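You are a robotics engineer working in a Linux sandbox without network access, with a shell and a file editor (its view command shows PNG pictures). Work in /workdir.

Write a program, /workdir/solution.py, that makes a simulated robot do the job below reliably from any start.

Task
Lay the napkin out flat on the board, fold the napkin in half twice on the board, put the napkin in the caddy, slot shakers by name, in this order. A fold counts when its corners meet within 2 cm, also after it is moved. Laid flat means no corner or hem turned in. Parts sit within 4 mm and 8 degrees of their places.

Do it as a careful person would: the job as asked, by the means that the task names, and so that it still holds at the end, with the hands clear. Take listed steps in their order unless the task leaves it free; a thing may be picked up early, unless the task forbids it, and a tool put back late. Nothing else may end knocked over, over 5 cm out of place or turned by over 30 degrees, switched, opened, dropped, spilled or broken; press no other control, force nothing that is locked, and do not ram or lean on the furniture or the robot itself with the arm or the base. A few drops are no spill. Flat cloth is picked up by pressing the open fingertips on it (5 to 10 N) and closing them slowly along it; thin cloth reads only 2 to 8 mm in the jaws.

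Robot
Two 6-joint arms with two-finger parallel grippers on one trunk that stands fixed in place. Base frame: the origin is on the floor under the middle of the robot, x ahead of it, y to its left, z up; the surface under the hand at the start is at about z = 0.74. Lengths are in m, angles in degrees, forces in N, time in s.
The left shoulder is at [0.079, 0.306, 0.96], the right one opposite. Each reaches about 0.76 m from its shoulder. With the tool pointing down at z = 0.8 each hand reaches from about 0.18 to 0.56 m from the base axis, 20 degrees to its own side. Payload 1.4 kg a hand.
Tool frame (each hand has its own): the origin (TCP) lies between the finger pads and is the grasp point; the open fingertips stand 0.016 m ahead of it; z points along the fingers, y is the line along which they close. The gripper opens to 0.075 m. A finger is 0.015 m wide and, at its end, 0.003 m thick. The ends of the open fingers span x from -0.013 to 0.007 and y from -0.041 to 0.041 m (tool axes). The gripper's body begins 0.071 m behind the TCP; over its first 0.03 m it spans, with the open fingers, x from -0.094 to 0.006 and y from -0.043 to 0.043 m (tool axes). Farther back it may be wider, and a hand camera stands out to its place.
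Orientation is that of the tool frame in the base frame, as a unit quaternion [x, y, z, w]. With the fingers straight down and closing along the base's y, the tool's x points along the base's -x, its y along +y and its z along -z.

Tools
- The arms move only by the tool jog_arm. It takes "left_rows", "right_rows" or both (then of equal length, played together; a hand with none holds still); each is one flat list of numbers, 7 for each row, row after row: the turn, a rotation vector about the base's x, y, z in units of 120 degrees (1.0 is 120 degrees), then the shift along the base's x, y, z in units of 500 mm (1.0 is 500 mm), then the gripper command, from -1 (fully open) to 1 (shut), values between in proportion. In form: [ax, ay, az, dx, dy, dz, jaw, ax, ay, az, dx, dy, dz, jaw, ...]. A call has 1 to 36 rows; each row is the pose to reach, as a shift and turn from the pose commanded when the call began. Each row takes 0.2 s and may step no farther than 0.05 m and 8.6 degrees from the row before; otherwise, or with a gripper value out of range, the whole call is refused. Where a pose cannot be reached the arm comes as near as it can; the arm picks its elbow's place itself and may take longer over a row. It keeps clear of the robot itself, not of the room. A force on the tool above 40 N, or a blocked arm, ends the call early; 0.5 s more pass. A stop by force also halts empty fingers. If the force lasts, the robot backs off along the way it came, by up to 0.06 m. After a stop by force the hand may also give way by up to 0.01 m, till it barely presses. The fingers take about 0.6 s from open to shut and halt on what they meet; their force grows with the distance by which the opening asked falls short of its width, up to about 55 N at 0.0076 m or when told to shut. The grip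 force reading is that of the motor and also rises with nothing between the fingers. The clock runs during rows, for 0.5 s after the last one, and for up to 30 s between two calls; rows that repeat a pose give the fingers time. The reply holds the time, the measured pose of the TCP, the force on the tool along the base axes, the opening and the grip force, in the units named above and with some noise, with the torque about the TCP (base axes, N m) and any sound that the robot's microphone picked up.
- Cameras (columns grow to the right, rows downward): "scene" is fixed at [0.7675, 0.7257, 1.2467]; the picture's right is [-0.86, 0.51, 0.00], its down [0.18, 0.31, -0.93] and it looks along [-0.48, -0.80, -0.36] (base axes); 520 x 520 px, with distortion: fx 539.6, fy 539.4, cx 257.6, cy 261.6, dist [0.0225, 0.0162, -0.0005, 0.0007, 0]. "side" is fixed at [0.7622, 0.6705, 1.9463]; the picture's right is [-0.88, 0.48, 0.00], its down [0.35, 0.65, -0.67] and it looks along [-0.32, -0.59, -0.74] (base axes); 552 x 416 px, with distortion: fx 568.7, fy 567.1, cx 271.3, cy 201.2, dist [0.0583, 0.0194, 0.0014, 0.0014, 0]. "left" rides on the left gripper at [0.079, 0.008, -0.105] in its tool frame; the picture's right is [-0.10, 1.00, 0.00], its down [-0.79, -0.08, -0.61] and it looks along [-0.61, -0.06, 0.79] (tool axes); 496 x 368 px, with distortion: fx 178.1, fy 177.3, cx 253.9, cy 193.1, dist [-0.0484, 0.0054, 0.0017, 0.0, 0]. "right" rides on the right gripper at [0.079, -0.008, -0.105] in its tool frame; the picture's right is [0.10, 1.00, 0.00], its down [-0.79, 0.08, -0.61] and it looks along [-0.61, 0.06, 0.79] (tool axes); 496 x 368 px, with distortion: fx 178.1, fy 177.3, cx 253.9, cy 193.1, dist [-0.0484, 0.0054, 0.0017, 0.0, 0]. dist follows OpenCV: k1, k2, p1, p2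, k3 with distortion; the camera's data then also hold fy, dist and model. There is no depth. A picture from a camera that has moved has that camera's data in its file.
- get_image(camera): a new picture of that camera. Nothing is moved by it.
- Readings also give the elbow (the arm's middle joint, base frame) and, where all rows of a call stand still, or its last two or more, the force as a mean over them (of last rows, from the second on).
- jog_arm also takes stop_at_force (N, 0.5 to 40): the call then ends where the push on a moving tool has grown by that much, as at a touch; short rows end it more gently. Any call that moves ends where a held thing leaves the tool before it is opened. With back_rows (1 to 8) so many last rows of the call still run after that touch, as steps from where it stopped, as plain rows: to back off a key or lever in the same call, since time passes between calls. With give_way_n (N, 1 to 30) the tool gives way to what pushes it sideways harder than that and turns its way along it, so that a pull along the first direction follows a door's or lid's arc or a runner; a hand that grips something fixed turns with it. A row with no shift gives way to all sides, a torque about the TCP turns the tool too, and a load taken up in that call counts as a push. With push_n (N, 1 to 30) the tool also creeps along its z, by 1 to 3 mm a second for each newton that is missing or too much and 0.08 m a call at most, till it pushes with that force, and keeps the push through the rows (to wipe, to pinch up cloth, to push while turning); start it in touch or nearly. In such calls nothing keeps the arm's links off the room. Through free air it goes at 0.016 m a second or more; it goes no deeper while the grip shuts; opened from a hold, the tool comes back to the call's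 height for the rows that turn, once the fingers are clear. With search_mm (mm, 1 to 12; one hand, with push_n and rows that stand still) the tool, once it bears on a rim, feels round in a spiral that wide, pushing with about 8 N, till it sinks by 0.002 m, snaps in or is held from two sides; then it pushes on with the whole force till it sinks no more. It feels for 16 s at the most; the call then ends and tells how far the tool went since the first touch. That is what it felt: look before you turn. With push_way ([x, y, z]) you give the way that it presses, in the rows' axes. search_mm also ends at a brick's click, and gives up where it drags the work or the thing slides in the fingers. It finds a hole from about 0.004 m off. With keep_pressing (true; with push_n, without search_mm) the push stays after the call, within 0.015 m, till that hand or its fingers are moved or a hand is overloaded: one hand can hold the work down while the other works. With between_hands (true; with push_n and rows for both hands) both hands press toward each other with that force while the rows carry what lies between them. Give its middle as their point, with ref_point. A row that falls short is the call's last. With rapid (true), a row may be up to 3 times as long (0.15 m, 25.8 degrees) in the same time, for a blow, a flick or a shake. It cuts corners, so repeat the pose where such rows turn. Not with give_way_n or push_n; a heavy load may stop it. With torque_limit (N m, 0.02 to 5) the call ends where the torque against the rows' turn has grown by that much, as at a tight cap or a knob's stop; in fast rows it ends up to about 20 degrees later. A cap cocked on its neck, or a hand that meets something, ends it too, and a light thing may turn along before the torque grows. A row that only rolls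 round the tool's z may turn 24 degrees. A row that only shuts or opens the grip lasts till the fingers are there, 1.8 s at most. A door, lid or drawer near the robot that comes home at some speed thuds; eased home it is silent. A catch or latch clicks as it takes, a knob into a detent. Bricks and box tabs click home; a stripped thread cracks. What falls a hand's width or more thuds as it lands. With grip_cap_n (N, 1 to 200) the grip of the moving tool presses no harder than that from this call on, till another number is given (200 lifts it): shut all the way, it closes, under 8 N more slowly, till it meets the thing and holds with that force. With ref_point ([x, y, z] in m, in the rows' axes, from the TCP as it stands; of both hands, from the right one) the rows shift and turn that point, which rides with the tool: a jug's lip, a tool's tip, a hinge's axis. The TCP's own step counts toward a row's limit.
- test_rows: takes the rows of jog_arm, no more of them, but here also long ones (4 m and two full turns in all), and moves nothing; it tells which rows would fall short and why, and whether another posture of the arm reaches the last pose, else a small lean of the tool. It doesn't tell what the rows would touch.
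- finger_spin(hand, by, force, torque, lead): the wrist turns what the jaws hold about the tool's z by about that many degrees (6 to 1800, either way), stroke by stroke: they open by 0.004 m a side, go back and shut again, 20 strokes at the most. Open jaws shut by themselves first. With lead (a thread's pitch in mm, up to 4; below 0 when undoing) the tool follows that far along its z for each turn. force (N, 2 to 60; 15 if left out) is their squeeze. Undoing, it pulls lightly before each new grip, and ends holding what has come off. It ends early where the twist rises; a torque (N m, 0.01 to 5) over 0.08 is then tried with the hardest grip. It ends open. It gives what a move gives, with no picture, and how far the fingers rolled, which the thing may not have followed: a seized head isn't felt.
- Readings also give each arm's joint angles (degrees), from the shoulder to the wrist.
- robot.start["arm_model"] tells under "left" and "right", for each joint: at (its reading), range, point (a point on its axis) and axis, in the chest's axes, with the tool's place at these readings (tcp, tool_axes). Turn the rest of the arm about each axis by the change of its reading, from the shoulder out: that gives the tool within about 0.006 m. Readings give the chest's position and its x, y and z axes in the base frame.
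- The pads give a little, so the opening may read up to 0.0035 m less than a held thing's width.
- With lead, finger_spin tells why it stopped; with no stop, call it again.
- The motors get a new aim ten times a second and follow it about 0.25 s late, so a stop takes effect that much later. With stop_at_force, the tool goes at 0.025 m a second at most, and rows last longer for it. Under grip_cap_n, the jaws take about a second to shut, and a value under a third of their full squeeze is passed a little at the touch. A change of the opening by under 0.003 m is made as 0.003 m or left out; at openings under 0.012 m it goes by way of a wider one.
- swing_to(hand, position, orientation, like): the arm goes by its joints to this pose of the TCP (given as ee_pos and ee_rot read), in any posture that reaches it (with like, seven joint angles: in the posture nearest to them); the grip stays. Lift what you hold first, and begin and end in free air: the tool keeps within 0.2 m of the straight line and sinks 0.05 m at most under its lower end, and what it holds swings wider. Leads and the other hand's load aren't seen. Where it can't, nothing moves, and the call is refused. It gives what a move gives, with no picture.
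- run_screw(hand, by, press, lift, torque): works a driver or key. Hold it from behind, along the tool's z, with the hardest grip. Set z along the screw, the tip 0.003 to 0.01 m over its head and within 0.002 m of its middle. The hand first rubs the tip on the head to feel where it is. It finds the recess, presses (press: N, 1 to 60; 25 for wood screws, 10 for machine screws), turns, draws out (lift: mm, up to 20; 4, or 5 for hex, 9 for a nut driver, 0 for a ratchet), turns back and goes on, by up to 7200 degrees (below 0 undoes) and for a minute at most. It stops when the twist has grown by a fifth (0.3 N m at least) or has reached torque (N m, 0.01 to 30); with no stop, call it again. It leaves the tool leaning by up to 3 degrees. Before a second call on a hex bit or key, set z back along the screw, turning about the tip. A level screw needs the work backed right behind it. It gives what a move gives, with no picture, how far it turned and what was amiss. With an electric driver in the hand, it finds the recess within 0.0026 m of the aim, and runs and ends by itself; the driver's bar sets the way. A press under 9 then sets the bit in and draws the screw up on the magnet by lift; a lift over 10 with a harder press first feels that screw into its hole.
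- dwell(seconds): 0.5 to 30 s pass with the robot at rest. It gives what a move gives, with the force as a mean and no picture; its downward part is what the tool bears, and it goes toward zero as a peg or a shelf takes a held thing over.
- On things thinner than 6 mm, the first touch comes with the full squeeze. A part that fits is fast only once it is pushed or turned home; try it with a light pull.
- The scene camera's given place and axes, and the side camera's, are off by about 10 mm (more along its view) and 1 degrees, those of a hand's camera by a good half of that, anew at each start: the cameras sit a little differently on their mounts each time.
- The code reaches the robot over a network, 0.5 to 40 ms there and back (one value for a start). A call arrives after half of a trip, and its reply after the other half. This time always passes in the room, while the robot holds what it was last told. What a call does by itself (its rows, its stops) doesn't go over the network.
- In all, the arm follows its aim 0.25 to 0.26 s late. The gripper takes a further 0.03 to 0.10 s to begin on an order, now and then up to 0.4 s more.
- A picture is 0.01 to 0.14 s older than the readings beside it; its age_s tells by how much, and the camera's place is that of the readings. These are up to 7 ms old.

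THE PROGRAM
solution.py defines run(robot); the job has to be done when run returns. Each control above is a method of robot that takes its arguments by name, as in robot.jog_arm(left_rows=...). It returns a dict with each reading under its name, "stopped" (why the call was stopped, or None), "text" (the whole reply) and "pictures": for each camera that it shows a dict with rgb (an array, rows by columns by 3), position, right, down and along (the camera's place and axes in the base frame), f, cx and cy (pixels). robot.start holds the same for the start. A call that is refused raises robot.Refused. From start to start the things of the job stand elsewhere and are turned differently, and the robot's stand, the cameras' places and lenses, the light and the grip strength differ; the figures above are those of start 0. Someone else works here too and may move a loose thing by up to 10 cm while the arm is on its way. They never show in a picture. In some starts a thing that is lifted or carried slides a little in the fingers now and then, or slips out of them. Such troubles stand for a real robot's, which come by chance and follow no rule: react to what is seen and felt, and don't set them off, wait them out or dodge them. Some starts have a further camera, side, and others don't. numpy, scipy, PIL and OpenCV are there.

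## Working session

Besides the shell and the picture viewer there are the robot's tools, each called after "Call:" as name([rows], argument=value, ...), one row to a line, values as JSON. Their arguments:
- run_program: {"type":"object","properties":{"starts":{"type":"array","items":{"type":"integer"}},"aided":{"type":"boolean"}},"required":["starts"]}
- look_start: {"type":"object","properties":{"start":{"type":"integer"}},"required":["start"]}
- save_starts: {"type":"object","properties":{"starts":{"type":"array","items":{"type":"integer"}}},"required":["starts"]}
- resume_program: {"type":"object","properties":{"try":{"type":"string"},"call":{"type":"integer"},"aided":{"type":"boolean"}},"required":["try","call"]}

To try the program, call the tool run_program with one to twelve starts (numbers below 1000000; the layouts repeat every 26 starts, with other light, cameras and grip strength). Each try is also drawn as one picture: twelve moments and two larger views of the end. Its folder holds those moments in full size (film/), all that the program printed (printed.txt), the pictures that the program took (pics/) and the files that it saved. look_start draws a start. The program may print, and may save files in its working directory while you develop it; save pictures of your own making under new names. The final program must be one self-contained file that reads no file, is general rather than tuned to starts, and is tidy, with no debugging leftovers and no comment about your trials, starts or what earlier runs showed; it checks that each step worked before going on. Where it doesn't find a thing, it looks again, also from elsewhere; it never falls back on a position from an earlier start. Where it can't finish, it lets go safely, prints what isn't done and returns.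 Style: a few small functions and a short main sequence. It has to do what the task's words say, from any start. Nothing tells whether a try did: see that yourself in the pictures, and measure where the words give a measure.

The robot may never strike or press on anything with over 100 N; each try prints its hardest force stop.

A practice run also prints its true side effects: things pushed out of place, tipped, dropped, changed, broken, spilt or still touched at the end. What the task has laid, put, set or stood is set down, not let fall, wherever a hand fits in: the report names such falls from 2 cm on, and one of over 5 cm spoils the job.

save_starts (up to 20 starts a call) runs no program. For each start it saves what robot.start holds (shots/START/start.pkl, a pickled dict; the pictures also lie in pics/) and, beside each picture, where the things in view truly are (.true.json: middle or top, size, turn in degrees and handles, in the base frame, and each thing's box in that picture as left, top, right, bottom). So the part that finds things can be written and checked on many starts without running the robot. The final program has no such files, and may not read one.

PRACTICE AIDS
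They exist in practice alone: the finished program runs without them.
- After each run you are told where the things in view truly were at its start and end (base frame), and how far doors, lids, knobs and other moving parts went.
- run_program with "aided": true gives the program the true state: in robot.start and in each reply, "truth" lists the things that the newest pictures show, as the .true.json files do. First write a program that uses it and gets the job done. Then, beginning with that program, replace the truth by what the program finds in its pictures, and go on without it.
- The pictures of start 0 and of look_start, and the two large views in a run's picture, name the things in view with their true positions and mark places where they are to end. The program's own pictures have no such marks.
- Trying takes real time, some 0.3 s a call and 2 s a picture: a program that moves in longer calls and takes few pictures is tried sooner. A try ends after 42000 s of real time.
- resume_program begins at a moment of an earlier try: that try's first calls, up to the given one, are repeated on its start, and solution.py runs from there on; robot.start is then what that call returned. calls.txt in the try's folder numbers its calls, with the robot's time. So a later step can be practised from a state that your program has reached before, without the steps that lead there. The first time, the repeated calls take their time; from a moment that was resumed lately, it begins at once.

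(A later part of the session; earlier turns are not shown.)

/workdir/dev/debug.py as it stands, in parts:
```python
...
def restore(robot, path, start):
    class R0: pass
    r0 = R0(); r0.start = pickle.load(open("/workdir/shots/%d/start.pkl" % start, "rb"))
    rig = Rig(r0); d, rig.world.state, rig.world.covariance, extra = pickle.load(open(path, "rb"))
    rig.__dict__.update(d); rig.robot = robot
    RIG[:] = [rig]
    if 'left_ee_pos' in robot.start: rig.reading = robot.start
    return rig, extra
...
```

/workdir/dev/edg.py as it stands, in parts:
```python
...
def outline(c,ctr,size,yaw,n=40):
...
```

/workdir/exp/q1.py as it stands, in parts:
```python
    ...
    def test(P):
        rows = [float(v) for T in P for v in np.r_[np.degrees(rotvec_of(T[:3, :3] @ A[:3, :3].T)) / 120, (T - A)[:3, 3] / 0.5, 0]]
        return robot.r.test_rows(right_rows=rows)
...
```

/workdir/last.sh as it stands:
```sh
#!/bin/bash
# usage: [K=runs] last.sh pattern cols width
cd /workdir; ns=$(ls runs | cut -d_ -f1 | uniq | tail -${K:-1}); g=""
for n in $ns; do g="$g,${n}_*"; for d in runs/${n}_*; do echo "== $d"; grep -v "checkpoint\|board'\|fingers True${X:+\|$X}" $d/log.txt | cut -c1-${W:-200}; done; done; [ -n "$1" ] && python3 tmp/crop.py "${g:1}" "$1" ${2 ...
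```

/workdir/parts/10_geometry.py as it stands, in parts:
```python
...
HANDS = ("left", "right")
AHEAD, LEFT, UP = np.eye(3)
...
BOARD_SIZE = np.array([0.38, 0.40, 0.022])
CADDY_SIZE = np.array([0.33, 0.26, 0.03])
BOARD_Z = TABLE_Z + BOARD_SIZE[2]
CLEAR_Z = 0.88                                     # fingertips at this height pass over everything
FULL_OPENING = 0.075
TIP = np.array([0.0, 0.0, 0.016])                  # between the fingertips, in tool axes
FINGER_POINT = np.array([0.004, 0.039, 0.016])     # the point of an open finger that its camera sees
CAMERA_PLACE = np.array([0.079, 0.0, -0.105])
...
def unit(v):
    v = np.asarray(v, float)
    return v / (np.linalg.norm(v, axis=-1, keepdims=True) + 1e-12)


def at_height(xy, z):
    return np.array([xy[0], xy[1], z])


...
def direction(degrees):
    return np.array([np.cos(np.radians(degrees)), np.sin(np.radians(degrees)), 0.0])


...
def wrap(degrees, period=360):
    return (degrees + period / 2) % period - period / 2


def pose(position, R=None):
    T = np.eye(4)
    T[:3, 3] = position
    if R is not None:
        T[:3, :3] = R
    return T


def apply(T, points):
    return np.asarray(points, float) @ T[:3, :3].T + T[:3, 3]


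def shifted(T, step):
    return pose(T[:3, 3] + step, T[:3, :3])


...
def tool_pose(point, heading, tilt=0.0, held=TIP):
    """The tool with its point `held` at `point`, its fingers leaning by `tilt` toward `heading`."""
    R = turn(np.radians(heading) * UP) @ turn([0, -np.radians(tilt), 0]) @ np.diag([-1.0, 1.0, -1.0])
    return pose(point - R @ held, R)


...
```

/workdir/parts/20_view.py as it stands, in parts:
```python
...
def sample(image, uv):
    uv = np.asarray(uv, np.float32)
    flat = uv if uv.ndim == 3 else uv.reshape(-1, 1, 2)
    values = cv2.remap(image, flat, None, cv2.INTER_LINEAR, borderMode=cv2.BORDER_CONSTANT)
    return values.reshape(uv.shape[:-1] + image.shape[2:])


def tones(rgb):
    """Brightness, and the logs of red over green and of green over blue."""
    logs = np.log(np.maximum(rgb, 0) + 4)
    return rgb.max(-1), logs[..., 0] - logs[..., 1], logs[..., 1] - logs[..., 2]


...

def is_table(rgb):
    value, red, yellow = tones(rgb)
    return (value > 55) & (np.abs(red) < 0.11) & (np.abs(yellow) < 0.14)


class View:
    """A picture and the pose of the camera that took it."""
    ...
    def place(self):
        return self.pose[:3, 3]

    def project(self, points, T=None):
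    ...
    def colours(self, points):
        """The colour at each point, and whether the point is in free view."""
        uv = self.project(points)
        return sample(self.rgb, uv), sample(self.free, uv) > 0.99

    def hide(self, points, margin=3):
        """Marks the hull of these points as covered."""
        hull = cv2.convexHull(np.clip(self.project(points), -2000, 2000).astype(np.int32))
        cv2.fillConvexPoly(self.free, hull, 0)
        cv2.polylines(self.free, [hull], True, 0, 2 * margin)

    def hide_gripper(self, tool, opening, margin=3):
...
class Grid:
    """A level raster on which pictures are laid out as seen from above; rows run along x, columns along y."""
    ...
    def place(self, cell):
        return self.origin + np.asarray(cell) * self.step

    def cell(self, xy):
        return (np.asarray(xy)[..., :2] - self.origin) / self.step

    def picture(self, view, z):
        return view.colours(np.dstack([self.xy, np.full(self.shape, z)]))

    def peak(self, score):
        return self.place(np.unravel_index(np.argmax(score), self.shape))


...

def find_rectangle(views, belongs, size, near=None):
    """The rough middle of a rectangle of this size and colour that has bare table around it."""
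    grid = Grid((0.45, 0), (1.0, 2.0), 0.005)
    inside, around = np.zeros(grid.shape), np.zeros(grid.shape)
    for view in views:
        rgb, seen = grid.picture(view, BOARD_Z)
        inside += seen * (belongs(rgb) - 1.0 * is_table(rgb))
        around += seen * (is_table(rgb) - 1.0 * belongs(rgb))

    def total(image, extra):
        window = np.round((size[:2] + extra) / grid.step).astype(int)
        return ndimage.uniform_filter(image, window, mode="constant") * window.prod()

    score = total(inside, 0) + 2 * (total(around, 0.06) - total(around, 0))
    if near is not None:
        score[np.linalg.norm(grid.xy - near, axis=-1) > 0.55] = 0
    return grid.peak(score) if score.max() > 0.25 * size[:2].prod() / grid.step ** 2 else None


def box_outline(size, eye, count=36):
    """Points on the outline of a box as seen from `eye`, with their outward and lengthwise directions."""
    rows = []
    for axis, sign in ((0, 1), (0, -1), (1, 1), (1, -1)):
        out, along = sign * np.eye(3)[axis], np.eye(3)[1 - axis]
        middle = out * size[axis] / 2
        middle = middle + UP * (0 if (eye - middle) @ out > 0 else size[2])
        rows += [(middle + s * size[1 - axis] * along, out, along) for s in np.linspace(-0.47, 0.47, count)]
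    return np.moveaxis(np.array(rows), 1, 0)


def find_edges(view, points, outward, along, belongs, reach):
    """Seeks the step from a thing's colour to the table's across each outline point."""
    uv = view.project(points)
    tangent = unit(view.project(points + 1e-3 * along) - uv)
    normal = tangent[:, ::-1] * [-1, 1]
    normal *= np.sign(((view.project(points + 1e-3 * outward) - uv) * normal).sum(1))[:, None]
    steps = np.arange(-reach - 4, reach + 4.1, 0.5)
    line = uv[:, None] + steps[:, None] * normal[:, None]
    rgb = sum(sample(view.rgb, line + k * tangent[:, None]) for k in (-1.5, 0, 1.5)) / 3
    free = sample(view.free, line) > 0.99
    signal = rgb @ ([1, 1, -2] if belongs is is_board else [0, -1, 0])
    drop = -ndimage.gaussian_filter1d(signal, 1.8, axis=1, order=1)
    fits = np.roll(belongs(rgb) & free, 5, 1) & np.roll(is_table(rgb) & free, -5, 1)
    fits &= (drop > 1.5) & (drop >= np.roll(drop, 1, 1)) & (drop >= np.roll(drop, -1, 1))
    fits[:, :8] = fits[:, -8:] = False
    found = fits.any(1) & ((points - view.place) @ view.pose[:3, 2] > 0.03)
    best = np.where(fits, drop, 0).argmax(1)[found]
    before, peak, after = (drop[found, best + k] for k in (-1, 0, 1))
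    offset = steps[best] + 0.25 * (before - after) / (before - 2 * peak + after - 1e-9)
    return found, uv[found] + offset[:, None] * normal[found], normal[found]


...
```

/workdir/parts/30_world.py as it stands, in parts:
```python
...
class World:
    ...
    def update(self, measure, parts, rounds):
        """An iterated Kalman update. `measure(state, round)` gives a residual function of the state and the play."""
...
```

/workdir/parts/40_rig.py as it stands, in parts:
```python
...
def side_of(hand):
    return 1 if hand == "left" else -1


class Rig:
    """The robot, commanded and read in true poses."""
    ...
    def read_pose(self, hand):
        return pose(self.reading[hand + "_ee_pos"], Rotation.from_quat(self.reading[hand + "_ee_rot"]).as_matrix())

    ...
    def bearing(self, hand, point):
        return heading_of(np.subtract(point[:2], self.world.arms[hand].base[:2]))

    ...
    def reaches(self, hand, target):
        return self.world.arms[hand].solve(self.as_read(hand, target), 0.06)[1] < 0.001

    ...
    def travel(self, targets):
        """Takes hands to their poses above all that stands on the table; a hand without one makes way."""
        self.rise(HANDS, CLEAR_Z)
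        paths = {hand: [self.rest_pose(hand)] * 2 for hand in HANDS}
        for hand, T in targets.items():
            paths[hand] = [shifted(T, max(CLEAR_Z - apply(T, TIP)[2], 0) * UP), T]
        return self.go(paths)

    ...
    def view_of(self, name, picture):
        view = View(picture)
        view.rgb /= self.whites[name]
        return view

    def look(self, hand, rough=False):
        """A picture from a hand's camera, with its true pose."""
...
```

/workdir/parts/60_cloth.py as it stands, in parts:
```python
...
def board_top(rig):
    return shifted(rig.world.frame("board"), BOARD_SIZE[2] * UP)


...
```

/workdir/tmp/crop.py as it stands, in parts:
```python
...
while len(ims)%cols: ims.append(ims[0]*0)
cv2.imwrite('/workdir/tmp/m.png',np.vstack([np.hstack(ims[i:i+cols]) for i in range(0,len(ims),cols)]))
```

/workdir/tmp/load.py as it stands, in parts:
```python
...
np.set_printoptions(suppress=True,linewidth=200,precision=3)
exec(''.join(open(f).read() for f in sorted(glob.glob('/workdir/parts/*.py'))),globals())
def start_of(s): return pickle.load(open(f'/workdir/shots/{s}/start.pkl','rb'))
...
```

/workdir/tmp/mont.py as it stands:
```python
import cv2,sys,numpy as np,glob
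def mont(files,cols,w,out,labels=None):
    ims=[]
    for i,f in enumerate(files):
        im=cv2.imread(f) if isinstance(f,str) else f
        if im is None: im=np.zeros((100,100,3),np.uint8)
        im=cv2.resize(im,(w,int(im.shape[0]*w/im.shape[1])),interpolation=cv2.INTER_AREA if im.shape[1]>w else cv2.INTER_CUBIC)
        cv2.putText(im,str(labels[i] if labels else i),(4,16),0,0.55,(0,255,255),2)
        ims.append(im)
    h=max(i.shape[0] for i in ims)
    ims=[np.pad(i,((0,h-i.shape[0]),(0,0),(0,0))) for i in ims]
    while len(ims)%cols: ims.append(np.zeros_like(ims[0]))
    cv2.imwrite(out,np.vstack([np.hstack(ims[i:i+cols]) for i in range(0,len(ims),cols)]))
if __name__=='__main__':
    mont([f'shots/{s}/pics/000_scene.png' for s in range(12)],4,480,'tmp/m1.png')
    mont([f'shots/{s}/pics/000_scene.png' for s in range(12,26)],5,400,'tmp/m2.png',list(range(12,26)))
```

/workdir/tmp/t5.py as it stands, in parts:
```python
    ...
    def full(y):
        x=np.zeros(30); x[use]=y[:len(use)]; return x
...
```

```bash
cd /workdir; W=600 ./last.sh
```

```text
== runs/053_start23
[0 0s] {'stopped': None, 'text': 'every row is in reach', 'every row is in reach': '', 'pictures': {}}
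[0 0s] {'stopped': None, 'text': "right hand would fall short: row 2 (row 2: the arm would meet the robot's body; short by 0.04 m and 0.0 degrees; no clear posture reaches the last pose from here)", 'right hand would fall short': "row 2 (row 2: the arm would meet the robot's body; short by 0.04 m and 0.0 degrees; no clear posture reaches the last pose from here)", 'pictures': {}}
[0 0s] 0.77 0 0 0 min r 0.142 own model True row 2 (row 2: the arm would meet the robot's body; short by 0.005 m an
[0 0s] 0.77 0 0 -15 min r 0.121 own model True row 2 (row 2: the arm would meet the robot's body; short by 0.006 m an
[0 0s] 0.77 0 0 -30 min r 0.101 own model True row 2 (row 2: the arm would meet the robot's body; short by 0.004 m an
[0 0s] 0.77 0 0 15 min r 0.176 own model True row 2 (row 2: the arm would meet the robot's body; short by 0.009 m an
[0 0s] 0.77 0 45 0 min r 0.156 own model True row 2 (row 2: the arm would meet the robot's body; short by 0.004 m an
[0 0s] 0.77 0 -45 0 min r 0.149 own model True row 2 (row 2: the arm would meet the robot's body; short by 0.01 m and
[0 0s] 0.77 0 90 0 min r 0.169 own model True row 2 (row 2: the arm would meet the robot's body; short by 0.005 m an
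[0 0s] 0.77 0 90 20 min r 0.169 own model True row 2 (row 2: the arm would meet the robot's body; short by 0.005 m an
[0 0s] 0.77 -15 0 0 min r 0.135 own model True row 2 (row 2: the arm would meet the robot's body; short by 0.007 m an
[0 0s] 0.77 -15 0 -15 min r 0.114 own model True row 2 (row 2: the arm would meet the robot's body; short by 0.005 m an
[0 0s] 0.77 -15 0 -30 min r 0.101 own model True row 2 (row 2: the arm would meet the robot's body; short by 0.007 m an
[0 0s] 0.77 -15 0 15 min r 0.183 own model True row 2 (row 2: the arm would meet the robot's body; short by 0.007 m an
[0 0s] 0.77 -15 90 0 min r 0.176 own model True row 2 (row 2: the arm would meet the robot's body; short by 0.005 m an
[0 0s] 0.77 -15 90 20 min r 0.176 own model True row 2 (row 2: the arm would meet the robot's body; short by 0.005 m an
[0 0s] 0.93 0 0 0 min r 0.108 own model True row 2 (row 2: the arm would meet the robot's body; short by 0.007 m an
[0 0s] 0.93 0 0 -15 min r 0.087 own model True 
[0 0s] 0.93 0 0 -30 min r 0.300 own model False row 1, 2 (row 1: joint 4 at its end (1 is at the shoulder); short by 0
[0 0s] 0.93 0 0 15 min r 0.156 own model True row 2 (row 2: the arm would meet the robot's body; short by 0.007 m an
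[0 0s] 0.93 0 45 0 min r 0.101 own model True row 2 (row 2: the arm would meet the robot's body; short by 0.007 m an
[0 0s] 0.93 0 -45 0 min r 0.101 own model True row 2 (row 2: the arm would meet the robot's body; short by 0.006 m an
[0 0s] 0.93 0 90 0 min r 0.114 own model True row 2 (row 2: the arm would meet the robot's body; short by 0.008 m an
[0 0s] 0.93 0 90 20 min r 0.121 own model True row 2 (row 2: the arm would meet the robot's body; short by 0.004 m an
[0 0s] 0.93 -15 0 0 min r 0.087 own model True 
[0 0s] 0.93 -15 0 -15 min r 0.087 own model True 
[0 0s] 0.93 -15 0 -30 min r 0.300 own model False row 1, 2 (row 1: joint 4 at its end (1 is at the shoulder); short by 0
[0 0s] 0.93 -15 0 15 min r 0.135 own model True row 2 (row 2: the arm would meet the robot's body; short by 0.004 m an
[0 0s] 0.93 -15 90 0 min r 0.121 own model True row 2 (row 2: the arm would meet the robot's body; short by 0.008 m an
[0 0s] 0.93 -15 90 20 min r 0.114 own model False row 2 (row 2: the arm would meet the robot's body; short by 0.01 m and
[0 0s] 1.08 0 0 0 min r 0.300 own model False row 1, 2 (row 1: joint 4 at its end (1 is at the shoulder); short by 0
[0 0s] 1.08 0 0 -15 min r 0.300 own model False row 1, 2 (row 1: joint 4 at its end (1 is at the shoulder); short by 0
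[0 0s] 1.08 0 0 -30 min r 0.300 own model False row 1, 2 (row 1: joint 4 at its end (1 is at the shoulder); short by 0
[0 0s] 1.08 0 0 15 min r 0.245 own model False row 2 (row 2: joint 4 at its end (1 is at the shoulder); short by 0.01
[0 0s] 1.08 0 45 0 min r 0.300 own model False row 1, 2 (row 1: joint 4 at its end (1 is at the shoulder); short by 0
[0 0s] 1.08 0 -45 0 min r 0.300 own model False row 1, 2 (row 1: joint 4 at its end (1 is at the shoulder); short by 0
[0 0s] 1.08 0 90 0 min r 0.300 own model False row 1, 2 (row 1: joint 4 at its end (1 is at the shoulder); short by 0
[0 0s] 1.08 0 90 20 min r 0.300 own model False row 1, 2 (row 1: joint 4 at its end (1 is at the shoulder); short by 0
[0 0s] 1.08 -15 0 0 min r 0.300 own model False row 1, 2 (row 1: joint 4 at its end (1 is at the shoulder); short by 0
[0 0s] 1.08 -15 0 -15 min r 0.300 own model False row 1, 2 (row 1: joint 4 at its end (1 is at the shoulder); short by 0
[0 0s] 1.08 -15 0 -30 min r 0.300 own model False row 1, 2 (row 1: joint 4 at its end (1 is at the shoulder); short by 0
[0 0s] 1.08 -15 0 15 min r 0.300 own model False row 1, 2 (row 1: joint 4 at its end (1 is at the shoulder); short by 0
[0 0s] 1.08 -15 90 0 min r 0.300 own model False row 1, 2 (row 1: joint 4 at its end (1 is at the shoulder); short by 0
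[0 0s] 1.08 -15 90 20 min r 0.300 own model False row 1, 2 (row 1: joint 4 at its end (1 is at the shoulder); short by 0
```

```bash
cd /workdir; cat tmp/load.py; cat tmp/t9.py | head -50; cat > parts/50_napkin_sight.py <<'E'


# ---------------------------------------------------------------- seeing the napkin

NAPKIN_SIDE = 0.318
COMPARTMENT_MIDDLE = np.array([-0.036, 0.0, 0.006])


def disc(radius):
    return cv2.getStructuringElement(cv2.MORPH_ELLIPSE, (2 * radius + 1,) * 2)


def reshape_mask(mask, operation, radius):
    return cv2.morphologyEx(mask.astype(np.uint8), operation, disc(radius)) > 0


def is_check(rgb):
    """The red and pink squares of the napkin."""
    value, red, yellow = tones(rgb)
    return (value > 30) & (red > 0.22) & (yellow < 0.04 + 0.1 * red)


def cloth_on_board(rgb, on_board):
    """The share of cloth at each cell of a picture, by how much of the wood's yellow is missing."""
    checks = reshape_mask(is_check(rgb), cv2.MORPH_OPEN, 2)
    near = reshape_mask(checks, cv2.MORPH_DILATE, 20)
    yellow = (rgb[..., 1] - rgb[..., 2]) / (rgb[..., 0] + 4)
    if not checks.any() or not (on_board & ~near).any():
        return np.zeros(checks.shape)
    wood, cloth = np.median(yellow[on_board & ~near]), np.median(yellow[checks])
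    share = np.clip((wood - yellow) / (wood - cloth), 0, 1)
    return np.where(on_board, share * near, reshape_mask(checks, cv2.MORPH_CLOSE, 14))


class Napkin:
    """The outline of the napkin, in steps of a millimetre, and its four corners, anticlockwise from the far left."""

    def __init__(self, mask, grid, z):
        contours = cv2.findContours(mask.astype(np.uint8), cv2.RETR_EXTERNAL, cv2.CHAIN_APPROX_NONE)[0]
        contour = max(contours, key=cv2.contourArea)
        self.area = cv2.contourArea(contour) * grid.step ** 2 / NAPKIN_SIDE ** 2
        points = ndimage.gaussian_filter1d(grid.place(contour[:, 0, ::-1]), 2, axis=0, mode="wrap")
        run = np.r_[0, np.cumsum(np.linalg.norm(np.diff(points, axis=0), axis=1))]
        marks = np.arange(0, run[-1], 0.001)
        self.outline = np.c_[np.interp(marks, run, points[:, 0]), np.interp(marks, run, points[:, 1]), np.full(len(marks), z)]
        self.middle = at_height(grid.place(np.argwhere(mask).mean(0)), z)
        self.yaw = wrap(-cv2.minAreaRect(contour)[2], 90)
        self.marks = [np.argmax(self.outline @ direction(self.yaw + angle)) for angle in (45, 135, -135, -45)]
        self.corners = self.outline[self.marks]

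    def stretch(self, start, stop):
        return self.outline[np.arange(start, stop) % len(self.outline)]

    def inward(self, k):
        """The way from a corner into the cloth."""
        return unit(self.stretch(self.marks[k] - 50, self.marks[k] + 50).mean(0) - self.corners[k])


def napkin_on_board(rig, views):
    board = board_top(rig)
    grid = Grid(board[:3, 3], BOARD_SIZE + 0.2, 0.001)
    on_board = (np.abs((grid.xy - board[:2, 3]) @ board[:2, :2]) < BOARD_SIZE[:2] / 2 - 0.005).all(-1)
    total, weights = np.zeros(grid.shape), np.full(grid.shape, 1e-9)
    for view in views:
        rgb, seen = grid.picture(view, BOARD_Z + 0.002)
        weight = seen / (((grid.xy - view.place[:2]) ** 2).sum(-1) + (view.place[2] - BOARD_Z) ** 2) ** 2
        total += weight * cloth_on_board(rgb * seen[..., None], on_board & seen)
        weights += weight
    mask = reshape_mask(total / weights > 0.55, cv2.MORPH_OPEN, 3)
    napkin = Napkin(mask, grid, BOARD_Z) if mask.sum() > 8000 else None
    if napkin: napkin.dbg = (total / weights, grid)
    return napkin


def viewing_pose(rig, hand, point, heading, height=0.99):
    """A pose from which the hand's camera sees the point well clear of the fingers."""
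    for tilt in range(0, 50, 5):
        for z in (height, height - 0.03):
            T = tool_pose(at_height(point, z), heading, tilt, held=np.zeros(3))
            ray, camera = T[:3, :3] @ unit([-0.3, 0, 0.95]), apply(T, CAMERA_PLACE)
            T = shifted(T, point - camera - ray * (point[2] - camera[2]) / ray[2])
            if rig.reaches(hand, T):
                return T
    return T


def look_from_both_sides(rig, point):
    """Two pictures of the same place, one from either hand."""
    aims = {hand: point + 0.1 * side_of(hand) * LEFT + 0.02 * AHEAD for hand in HANDS}
    rig.openings.update(dict.fromkeys(HANDS, 0.0))
    rig.travel({hand: viewing_pose(rig, hand, aim, 0.5 * rig.bearing(hand, aim)) for hand, aim in aims.items()})
    return [rig.look(hand) for hand in HANDS]
E
cat > tmp/ds.py <<'E'
import sys,glob,pickle,os,numpy as np,cv2
src="".join(open(f).read() for f in sorted(glob.glob('/workdir/parts/*.py'))); exec(src)
np.set_printoptions(suppress=True, linewidth=200, precision=3)
def load(f):
    d=pickle.load(open(f,'rb')); s=int(f.split('_start')[1].split('/')[0].split('_')[0])
    class R: start=pickle.load(open('/workdir/shots/%d/start.pkl'%(s%26),'rb'))
    rig=Rig(R); rig.world.state=d['state']; V=[]
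    for v in d['views']:
        w=View.__new__(View); w.__dict__.update(v); w.rgb=w.rgb.astype(np.float32); w.free=w.free.astype(np.float32); V.append(w)
    return rig,V,d,s
def mosaic(V,g,z):
    P=[g.picture(v,z) for v in V]
    w=[s*(1e-6+np.exp(-np.linalg.norm(g.xy-v.place[:2],axis=-1)/0.01+20)) for (c,s),v in zip(P,V)]
    return np.clip(sum(c*k[...,None] for (c,s),k in zip(P,w))/(sum(w)[...,None]+1e-12),0,255).astype(np.uint8)[...,::-1].copy()
def dot(im,g,p,col,r=4,t=1): cv2.circle(im,tuple(int(round(k)) for k in g.cell(p)[::-1]),r,col,t)
def sheet(ims,cols,w,names=None,out='/workdir/tmp/m.png'):
    ims=[cv2.resize(np.ascontiguousarray(i),(w,int(w*i.shape[0]/i.shape[1])),interpolation=cv2.INTER_AREA if i.shape[1]>w else cv2.INTER_CUBIC) for i in ims]
    for i,n in zip(ims,names or []): cv2.putText(i,str(n),(3,12),0,0.42,(0,255,255),1)
    while len(ims)%cols: ims.append(ims[0]*0)
    cv2.imwrite(out,np.vstack([np.hstack(ims[i:i+cols]) for i in range(0,len(ims),cols)]))
E
cat > tmp/u1.py <<'E'
exec(open('/workdir/tmp/ds.py').read())
import time
ims=[];names=[]
for f in sorted(f for p in sys.argv[1].split(',') for f in glob.glob('/workdir/runs/'+p+'.pkl')):
    rig,V,d,s=load(f); t=time.time(); n=napkin_on_board(rig,V); t=time.time()-t
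    g=Grid(board_top(rig)[:3,3],(0.44,0.44),0.001); im=mosaic(V,g,BOARD_Z+.002)
    for p in n.outline[::2]: dot(im,g,p,(255,0,0),0)
    for k,p in enumerate(n.corners): dot(im,g,p,(255,255,0),3,-1); dot(im,g,p+0.03*n.inward(k),(255,255,0),2,-1)
    for p in d['C']: dot(im,g,p,(0,255,0))
    ims.append(im[::-1,::-1]); names.append('%d %s'%(s,os.path.basename(f)[5:-4]))
    print(names[-1],'%.2fs area %.2f true %.2f yaw %.0f'%(t,n.area,d['open'],n.yaw),[int(1000*np.linalg.norm((d['C']-p)[:,:2],axis=1).min()) for p in n.corners])
sheet(ims,int(sys.argv[2]),int(sys.argv[3]),names)
E
python3 tmp/u1.py '052*/k*start,052_start5/k*f*,052_start2/k*flat2' 5 380
```

```text
import json,numpy as np,cv2,pickle,glob,os
np.set_printoptions(suppress=True,linewidth=200,precision=3)
exec(''.join(open(f).read() for f in sorted(glob.glob('/workdir/parts/*.py'))),globals())
def start_of(s): return pickle.load(open(f'/workdir/shots/{s}/start.pkl','rb'))
def things(s):
    T={}
    for f in glob.glob(f'/workdir/shots/{s%26}/pics/*.true.json'):
        for t in json.load(open(f))['things']: T.setdefault(t['name'],{}).update(t)
    return T
def hand_pictures(run):
    "yields (hand, picture, reading) for each hand picture of a run"
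    calls=pickle.load(open(run+'/calls.pkl','rb')); files={h:sorted(f for f in glob.glob(f'{run}/pics/*_{h}.json') if not os.path.basename(f).startswith('000')) for h in HANDS}
    gets={h:[] for h in HANDS}; last=None
    for n,kw,r in calls:
        if n=='get_image':
            if kw['camera'] in HANDS: gets[kw['camera']].append((last,r))
        elif 'left_ee_pos' in r: last=r
    out=[]
    for h in HANDS:
        for (rd,r),f in zip(gets[h],files[h][len(files[h])-len(gets[h]):]):
            p=json.load(open(f)); p['rgb']=cv2.imread(f[:-4]+'png')[...,::-1]; p['file']=f; p['truth']=r.get('truth'); out.append((f,h,p,rd))
    return [o[1:] for o in sorted(out,key=lambda o:o[0])]
def read_pose(rd,h): return pose(rd[h+"_ee_pos"],Rotation.from_quat(rd[h+"_ee_rot"]).as_matrix())
import sys,pickle,json,time; sys.path.insert(0,'tmp')
from mont import mont
exec(''.join(open(f'parts/{f}').read() for f in('10_geometry.py','20_view.py','30_world.py')))
np.set_printoptions(suppress=True,linewidth=200,precision=2)
def toolof(r,h): return pose(r[h+'_ee_pos'],Rotation.from_quat(r[h+'_ee_rot']).as_matrix())
for s in range(26):
    d=pickle.load(open(f'shots/{s}/start.pkl','rb')); T=json.load(open(f'shots/{s}/pics/000_scene.true.json'))['things']
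    B=np.array([t['top'] for t in T if t['name']=='board' and 'top' in t][0]); C=np.array([t['top'] for t in T if t['name']=='caddy' and 'top' in t][0])+[0.036,0,0]
    vs={c:View(p) for c,p in d['pictures'].items() if c!='side'}
    for h in HANDS: vs[h].hide_gripper(toolof(d,h),0.075,10)
    W={c:white_of(v) for c,v in vs.items()}
    for c,v in vs.items(): v.rgb/=W[c]
    b=find_rectangle(vs.values(),is_board,BOARD_SIZE); c=find_rectangle(vs.values(),is_caddy,CADDY_SIZE,b)
    print(s,(b-B[:2])*1000 if b is not None else None,(c-C[:2])*1000 if c is not None else None,*W.values())
12 start 0.22s area 0.44 true 0.44 yaw 21 [5, 19, 2, 11]
2 start 0.19s area 0.43 true 0.45 yaw 30 [2, 23, 3, 6]
2 flat2 0.18s area 0.74 true 0.77 yaw 6 [3, 39, 9, 3]
23 start 0.18s area 0.42 true 0.43 yaw 5 [4, 19, 8, 13]
25 start 0.20s area 0.44 true 0.44 yaw 25 [3, 26, 2, 13]
5 start 0.17s area 0.41 true 0.43 yaw 17 [74, 4, 8, 7]
5 flat1 0.18s area 0.93 true 0.94 yaw 1 [4, 15, 11, 5]
5 flat2 0.17s area 0.94 true 0.96 yaw 2 [2, 13, 10, 13]
5 fold1 0.18s area 0.48 true 0.51 yaw 3 [5, 149, 139, 9]
5 fold2 0.17s area 0.26 true 0.28 yaw 7 [4, 137, 196, 133]
```

View /workdir/tmp/m.png

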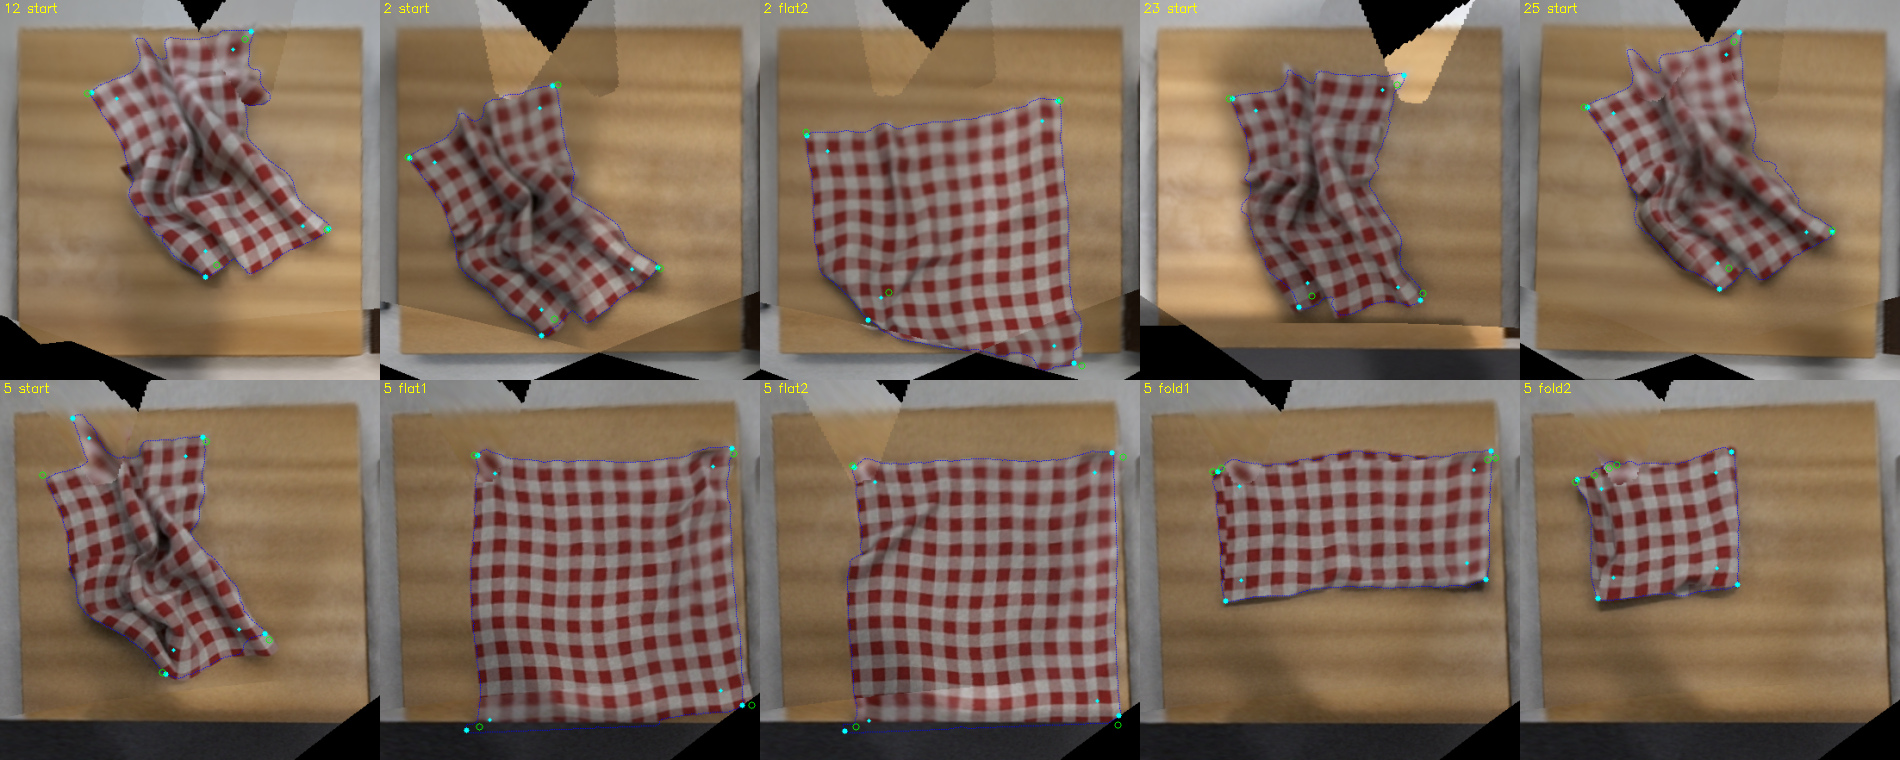

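```bash
cd /workdir; python3 - <<'E'
exec(open('/workdir/tmp/ds.py').read())
ims=[]
for s in (5,23,4):
    im=cv2.imread(f'shots/{s}/pics/000_scene.png'); ims.append(im[:386])
rig,V,d,s=load(glob.glob('runs/052_start5/k*flat2.pkl')[0])
for v in V: ims.append(cv2.resize(np.clip(v.rgb,0,255).astype(np.uint8)[::-1,::-1,::-1],(520,386))); print(v.place)
rig,V,d,s=load(glob.glob('runs/052_start23/k*start.pkl')[0])
for v in V[1:]: ims.append(cv2.resize(np.clip(v.rgb,0,255).astype(np.uint8)[::-1,::-1,::-1],(520,386))); print(v.place)
sheet(ims,3,520)
E
```

```text
[0.274 0.43  1.099]
[0.123 0.089 1.033]
[ 0.258 -0.366  1.095]
```

View /workdir/tmp/m.png

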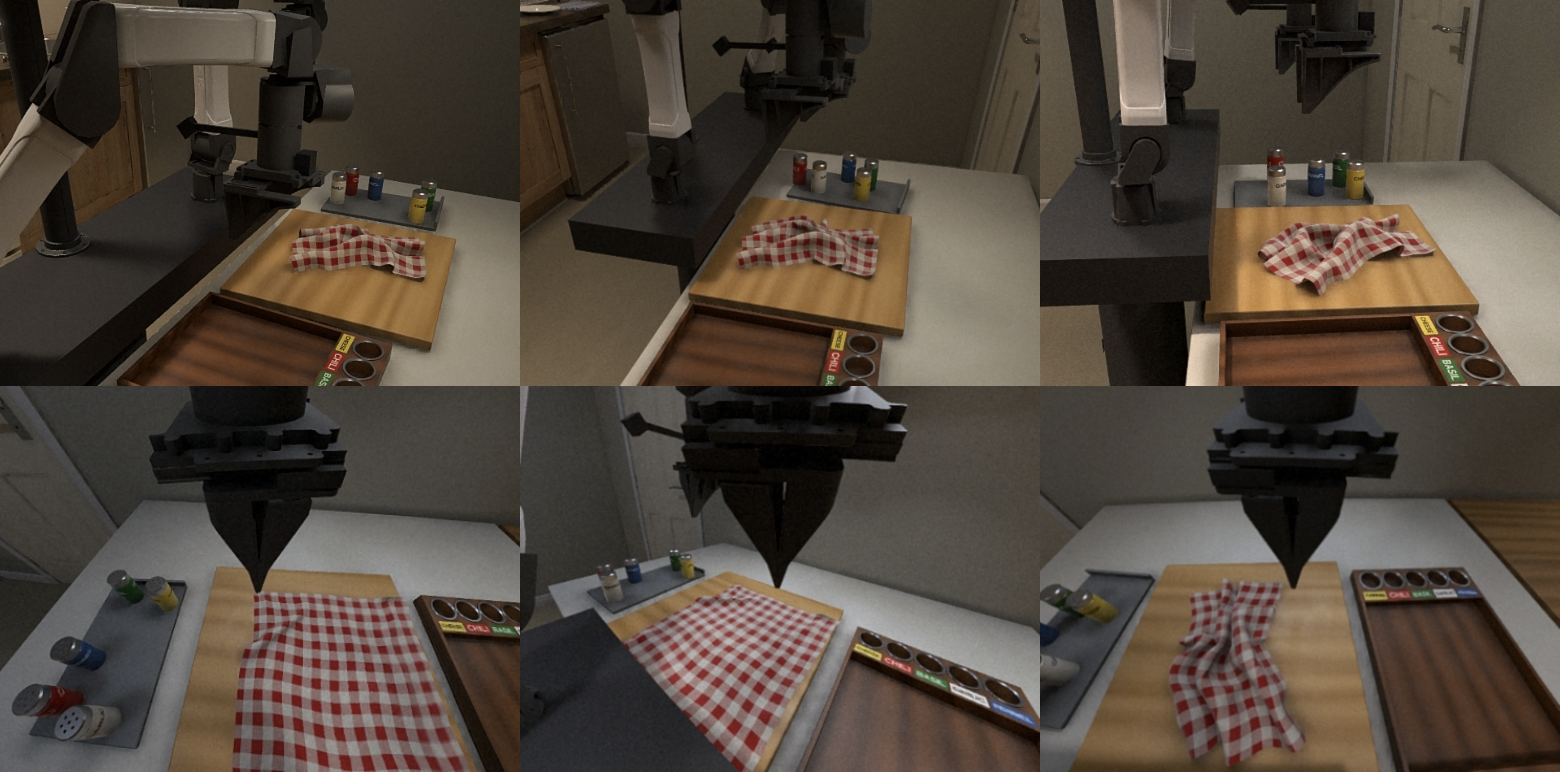

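```bash
cd /workdir; python3 - <<'E'
exec(open('/workdir/tmp/ds.py').read())
rows=[]
for f in sorted(glob.glob('runs/052_start*/k*.pkl')):
    rig,V,d,s=load(f)
    for v in V:
        if v.place[0]>0.2: continue
        xs=np.arange(0.05,0.3,0.0005); out=[]
        for y in v.place[1]+np.sign(board_top(rig)[1,3]-v.place[1])*np.array([0.1,0.15,0.2,0.25]):
            c,seen=v.colours(np.c_[xs,np.full(len(xs),y),np.full(len(xs),0.762)])
            g=ndimage.gaussian_filter1d(c.max(1),3); dark=seen&(g<75)
            if dark.any() and seen[min(len(xs)-1,np.nonzero(dark)[0].max()+10)]: out.append(xs[dark].max())
        if out: print(s,v.place,np.array(out))
for s in (4,23,5):
    d=pickle.load(open(f'shots/{s}/start.pkl','rb')); v=View(d['pictures']['scene']); im=cv2.resize(d['pictures']['scene']['rgb'][...,::-1],None,fx=2,fy=2); im=np.clip(im*2.0,0,255).astype(np.uint8)
    for z,col in ((0.85,(0,255,0)),(0.79,(255,0,0))):
        for x in (0.15,):
            for y in np.arange(-0.45,0.451,0.05): cv2.circle(im,tuple((2*v.project([x,y,z])).astype(int).tolist()),2,col,-1)
    rows.append(im[100:800,:700])
sheet(rows,3,560)
E
```

```text
23 [ 0.172 -0.055  1.06 ] [0.163 0.163 0.276 0.162]
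23 [ 0.174 -0.053  1.06 ] [0.199 0.176 0.177 0.161]
23 [ 0.176 -0.056  1.057] [0.198 0.174 0.176 0.161]
23 [ 0.176 -0.054  1.063] [0.2   0.176 0.178 0.162]
23 [ 0.178 -0.057  1.052] [0.198 0.175 0.178 0.161]
23 [ 0.176 -0.054  1.063] [0.2   0.176 0.18  0.163]
5 [0.124 0.091 1.034] [0.182 0.183 0.184 0.184]
5 [0.123 0.088 1.042] [0.182 0.23  0.218 0.183]
5 [0.124 0.09  1.04 ] [0.182 0.184 0.183 0.183]
5 [0.123 0.089 1.033] [0.183 0.182 0.182 0.183]
5 [0.124 0.088 1.036] [0.181 0.182 0.182 0.182]
5 [0.123 0.088 1.039] [0.181 0.182 0.182 0.183]
```

View /workdir/tmp/m.png

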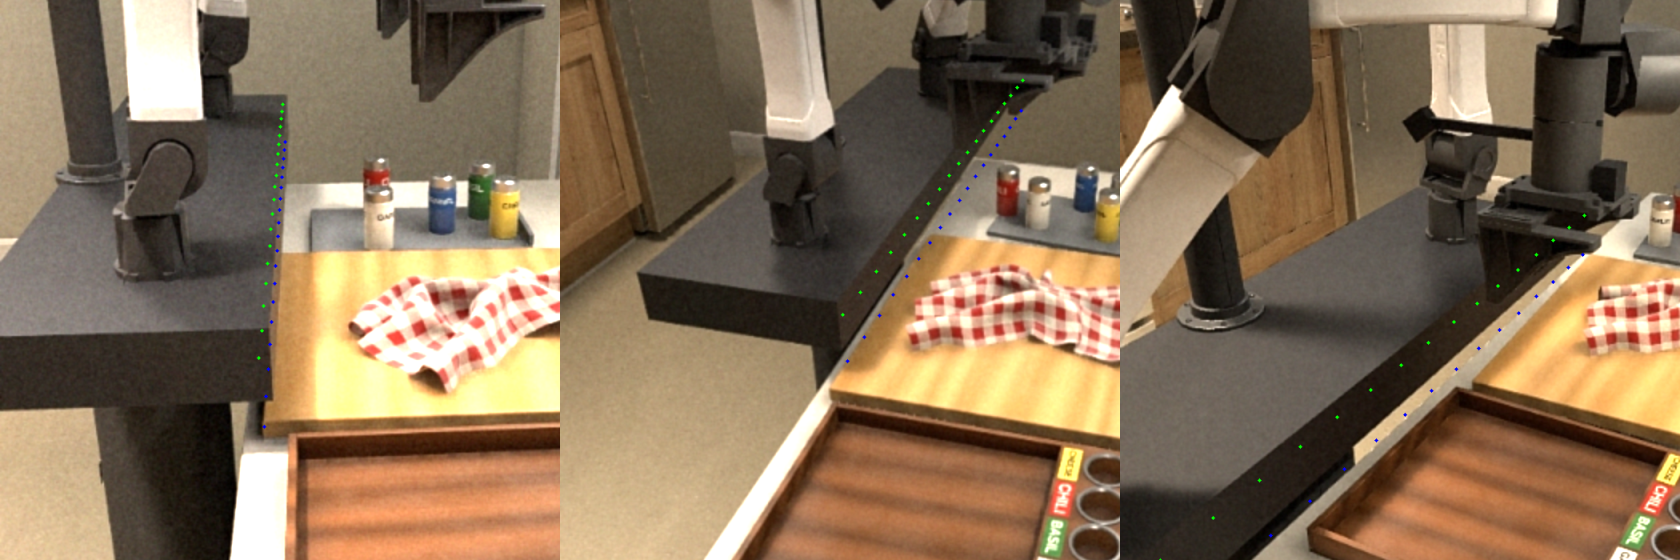

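```bash
cd /workdir; python3 - <<'E'
import re
def sub(f,a,b):
    s=open(f).read(); assert s.count(a)==1,(f,a,s.count(a)); open(f,'w').write(s.replace(a,b))
sub('parts/10_geometry.py','FULL_OPENING = 0.075\n','PLATFORM_EDGE = np.array([0.165, 0.0, 0.875])      # the upper front edge of the robot\'s own platform\nFULL_OPENING = 0.075\n')
sub('parts/20_view.py','''        uv = self.project(points)
        return sample(self.rgb, uv), sample(self.free, uv) > 0.99
''','''        uv = self.project(points)
        return sample(self.rgb, uv), (sample(self.free, uv) > 0.99) & self.faces(points)

    def faces(self, points):
        """Whether the points lie in front of the camera and clear of the robot's platform."""
        rays = np.asarray(points) - self.place
        passing = self.place[0] + rays[..., 0] * np.clip((PLATFORM_EDGE[2] - self.place[2]) / rays[..., 2], 0, 1)
        return (rays @ self.pose[:3, 2] > 0.03) & (passing > PLATFORM_EDGE[0])
''')
sub('parts/20_view.py','found = fits.any(1) & ((points - view.place) @ view.pose[:3, 2] > 0.03)','found = fits.any(1) & view.faces(points + 0.005 * outward)')
s=open('parts/20_view.py').read()
a=s.index('def find_rectangle'); b=s.index('def box_outline')
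s=s[:a]+'''def find_checks(views):
    """The rough middle of the napkin: the place where red and white squares lie thickest together."""
    grid, score = Grid((0.45, 0), (0.8, 1.6), 0.004), 0
    for view in views:
        rgb, seen = grid.picture(view, BOARD_Z + 0.01)
        red, white = (ndimage.uniform_filter(1.0 * (seen & test(rgb)), 8) for test in (is_check, is_table))
        score = score + ndimage.gaussian_filter(red * white, 14)
    return grid.peak(score) if score.max() > 0.02 else None


def find_rectangle(views, belongs, size, near, within):
    """The rough middle of a rectangle of this size and colour that has bare table around it."""
    grid = Grid(near, size[:2] + 2 * within + 0.06, 0.005)
    inside, around = np.zeros(grid.shape), np.zeros(grid.shape)
    for view in views:
        rgb, seen = grid.picture(view, BOARD_Z)
        cloth = ndimage.uniform_filter(1.0 * is_check(rgb), 9) * (belongs is is_board) > 0.1
        thing, table = belongs(rgb) | cloth, is_table(rgb) & ~cloth
        inside += seen * (1.0 * thing - table)
        around += seen * (1.0 * table - thing)

    def total(image, extra):
        window = np.round((size[:2] + extra) / grid.step).astype(int)
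        return ndimage.uniform_filter(image, window, mode="constant") * window.prod()

    score = total(inside, 0) + 2 * (total(around, 0.06) - total(around, 0))
    score[np.linalg.norm(grid.xy - near, axis=-1) > within] = 0
    return grid.peak(score) if score.max() > 0.2 * size[:2].prod() / grid.step ** 2 else None


'''+s[b:]
s=s.replace('''def is_table(rgb):''','''def is_check(rgb):
    """The red and pink squares of the napkin."""
    value, red, yellow = tones(rgb)
    return (value > 30) & (red > 0.22) & (yellow < 0.04 + 0.1 * red)


def is_table(rgb):''')
open('parts/20_view.py','w').write(s)
s=open('parts/50_napkin_sight.py').read(); a=s.index('def is_check'); b=s.index('def cloth_on_board'); open('parts/50_napkin_sight.py','w').write(s[:a]+s[b:])
E
cat > tmp/u2.py <<'E'
exec(open('/workdir/tmp/ds.py').read())
import json
for s in range(26):
  d=pickle.load(open(f'shots/{s}/start.pkl','rb')); T=json.load(open(f'shots/{s}/pics/000_scene.true.json'))['things']
  B=np.array([t['top'] for t in T if t['name']=='board' and 'top' in t][0]); C=np.array([t['top'] for t in T if t['name']=='caddy' and 'top' in t][0])+[0.036,0,0]; N=np.array([t['centre'] for t in T if t['name']=='napkin'][0])
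  class R: start=d
  rig=Rig(R); out=[]
  for cams in (('scene','left','right'),('scene','left','right','side')):
    vs={c:rig.view_of(c,p) for c,p in d['pictures'].items() if c in cams}
    for h in HANDS: vs[h].hide_gripper(rig.read_pose(h),0.075,10)
    n=find_checks(vs.values()); b=find_rectangle(vs.values(),is_board,BOARD_SIZE,n,0.15); c=find_rectangle(vs.values(),is_caddy,CADDY_SIZE,b,0.55) if b is not None else None
    out+=[((x-y[:2])*1000).round().astype(int).tolist() if x is not None else None for x,y in ((n,N),(b,B),(c,C))]
  print(s,*out,'side' in d['pictures'], np.array(list(rig.whites.values()))[:,[0,2]].ravel().round(2))
E
python3 tmp/u2.py
```

```text
0 [-5, 19] [9, 20] [5, 18] [31, 27] [10, 18] [6, 11] True [1.07 0.89 1.17 0.85 1.1  0.9  1.16 0.84]
1 [-14, -8] [10, -5] [8, -10] [-6, 4] [3, 12] [6, 7] True [1.07 0.88 1.1  0.88 1.09 0.87 1.06 0.89]
2 [-51, 5] [-20, -40] [-19, 27] [-35, -15] [-9, -30] [-13, -28] True [1.08 0.85 0.94 0.92 1.07 0.85 1.08 0.85]
3 [-59, -46] [-5, 17] [-1, 19] [-55, -46] [-1, 7] [8, 19] True [1.07 0.86 1.05 0.88 1.06 0.86 1.08 0.86]
4 [5, 36] [-4, 22] [1, 17] [17, 28] [-2, 19] [-2, 4] True [1.05 0.91 1.07 0.88 1.08 0.89 1.12 0.86]
5 [-28, 36] [-16, -14] [-16, 30] [4, 36] [6, -9] [-14, 0] True [1.07 0.87 1.1  0.86 1.04 0.88 1.1  0.85]
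6 [-9, 7] [-17, 16] [-12, 20] [-13, 3] [-11, -13] [-6, 6] True [1.05 0.88 1.09 0.88 1.08 0.89 1.15 0.86]
7 [-49, 5] [3, 11] [-2, 6] [-41, 9] [6, 10] [1, 15] True [1.14 0.83 1.09 0.86 1.11 0.87 1.13 0.87]
8 [-33, -8] [-6, 19] [-5, 9] [-25, -8] [-3, 9] [-7, 9] True [1.1  0.86 1.05 0.88 1.09 0.89 1.22 0.81]
9 [-38, 14] [22, 1] [4, -12] [-38, 10] [7, 2] [-1, -6] True [1.08 0.9  1.08 0.91 1.07 0.9  1.04 0.92]
10 [23, 14] [22, 33] [6, 13] [27, 22] [11, 31] [5, 21] True [1.05 0.9  1.06 0.89 1.06 0.89 1.05 0.89]
11 [-20, -10] [1, 15] [-4, 26] [-16, -10] [0, 0] [-5, 21] True [1.08 0.88 1.1  0.86 1.24 0.85 1.13 0.86]
12 [-6, 19] [-15, 6] [-10, 6] [2, 19] [-12, 6] [-7, 6] True [1.08 0.85 1.06 0.87 1.04 0.87 1.05 0.93]
13 [25, 21] [-10, 7] [-19, 2] [17, 21] [-3, 7] [-17, 7] True [1.11 0.86 1.07 0.86 1.11 0.86 1.09 0.87]
14 [-38, -10] [11, -55] [9, 37] [-38, -14] [1, -54] [4, -17] True [1.06 0.87 1.07 0.88 1.01 0.92 1.12 0.86]
15 [27, -11] [-11, -12] [0, -25] [35, -3] [2, -4] [3, -2] True [1.06 0.9  1.09 0.87 1.09 0.89 1.1  0.89]
16 [-37, -10] [1, 10] [-16, -4] [-33, -10] [0, 10] [3, 6] True [1.08 0.84 1.06 0.83 1.05 0.86 1.05 0.87]
17 [39, 26] [11, 14] [15, -2] [47, 30] [14, 18] [18, 17] True [1.06 0.87 1.07 0.86 1.11 0.86 1.08 0.87]
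18 [-33, -26] [-6, 12] [-4, -13] [-25, -18] [-3, 0] [-6, -15] True [1.07 0.85 1.07 0.91 1.06 0.89 1.07 0.88]
19 [-18, -17] [9, 28] [14, 13] [10, 7] [12, 22] [17, 12] True [1.08 0.88 1.07 0.9  1.08 0.9  1.11 0.87]
20 [-10, -4] [-11, 31] [-10, 5] [2, 4] [-4, 14] [-8, 8] True [1.01 0.91 1.03 0.87 1.1  0.87 1.08 0.87]
21 [-32, -11] [6, 3] [9, 10] [-32, -11] [6, 3] [9, 5] True [1.04 0.88 1.07 0.86 1.1  0.85 1.09 0.82]
22 [-38, -26] [-5, 13] [-22, 22] [-22, -18] [16, 11] [29, 15] True [1.11 0.85 1.11 0.86 1.09 0.89 1.11 0.85]
23 [-28, -5] [-26, 12] [-4, 20] [-16, -1] [-4, 21] [13, 24] True [1.06 0.88 1.07 0.89 1.08 0.87 1.1  0.89]
24 [-23, -22] [-4, -11] [15, -16] [-19, -22] [5, -1] [14, -11] True [1.13 0.84 1.1  0.89 1.04 0.92 1.09 0.89]
25 [-37, -8] [-15, -1] [-12, -3] [-33, -8] [-16, -6] [-13, -8] True [1.08 0.88 1.08 0.87 1.09 0.89 1.09 0.87]
```

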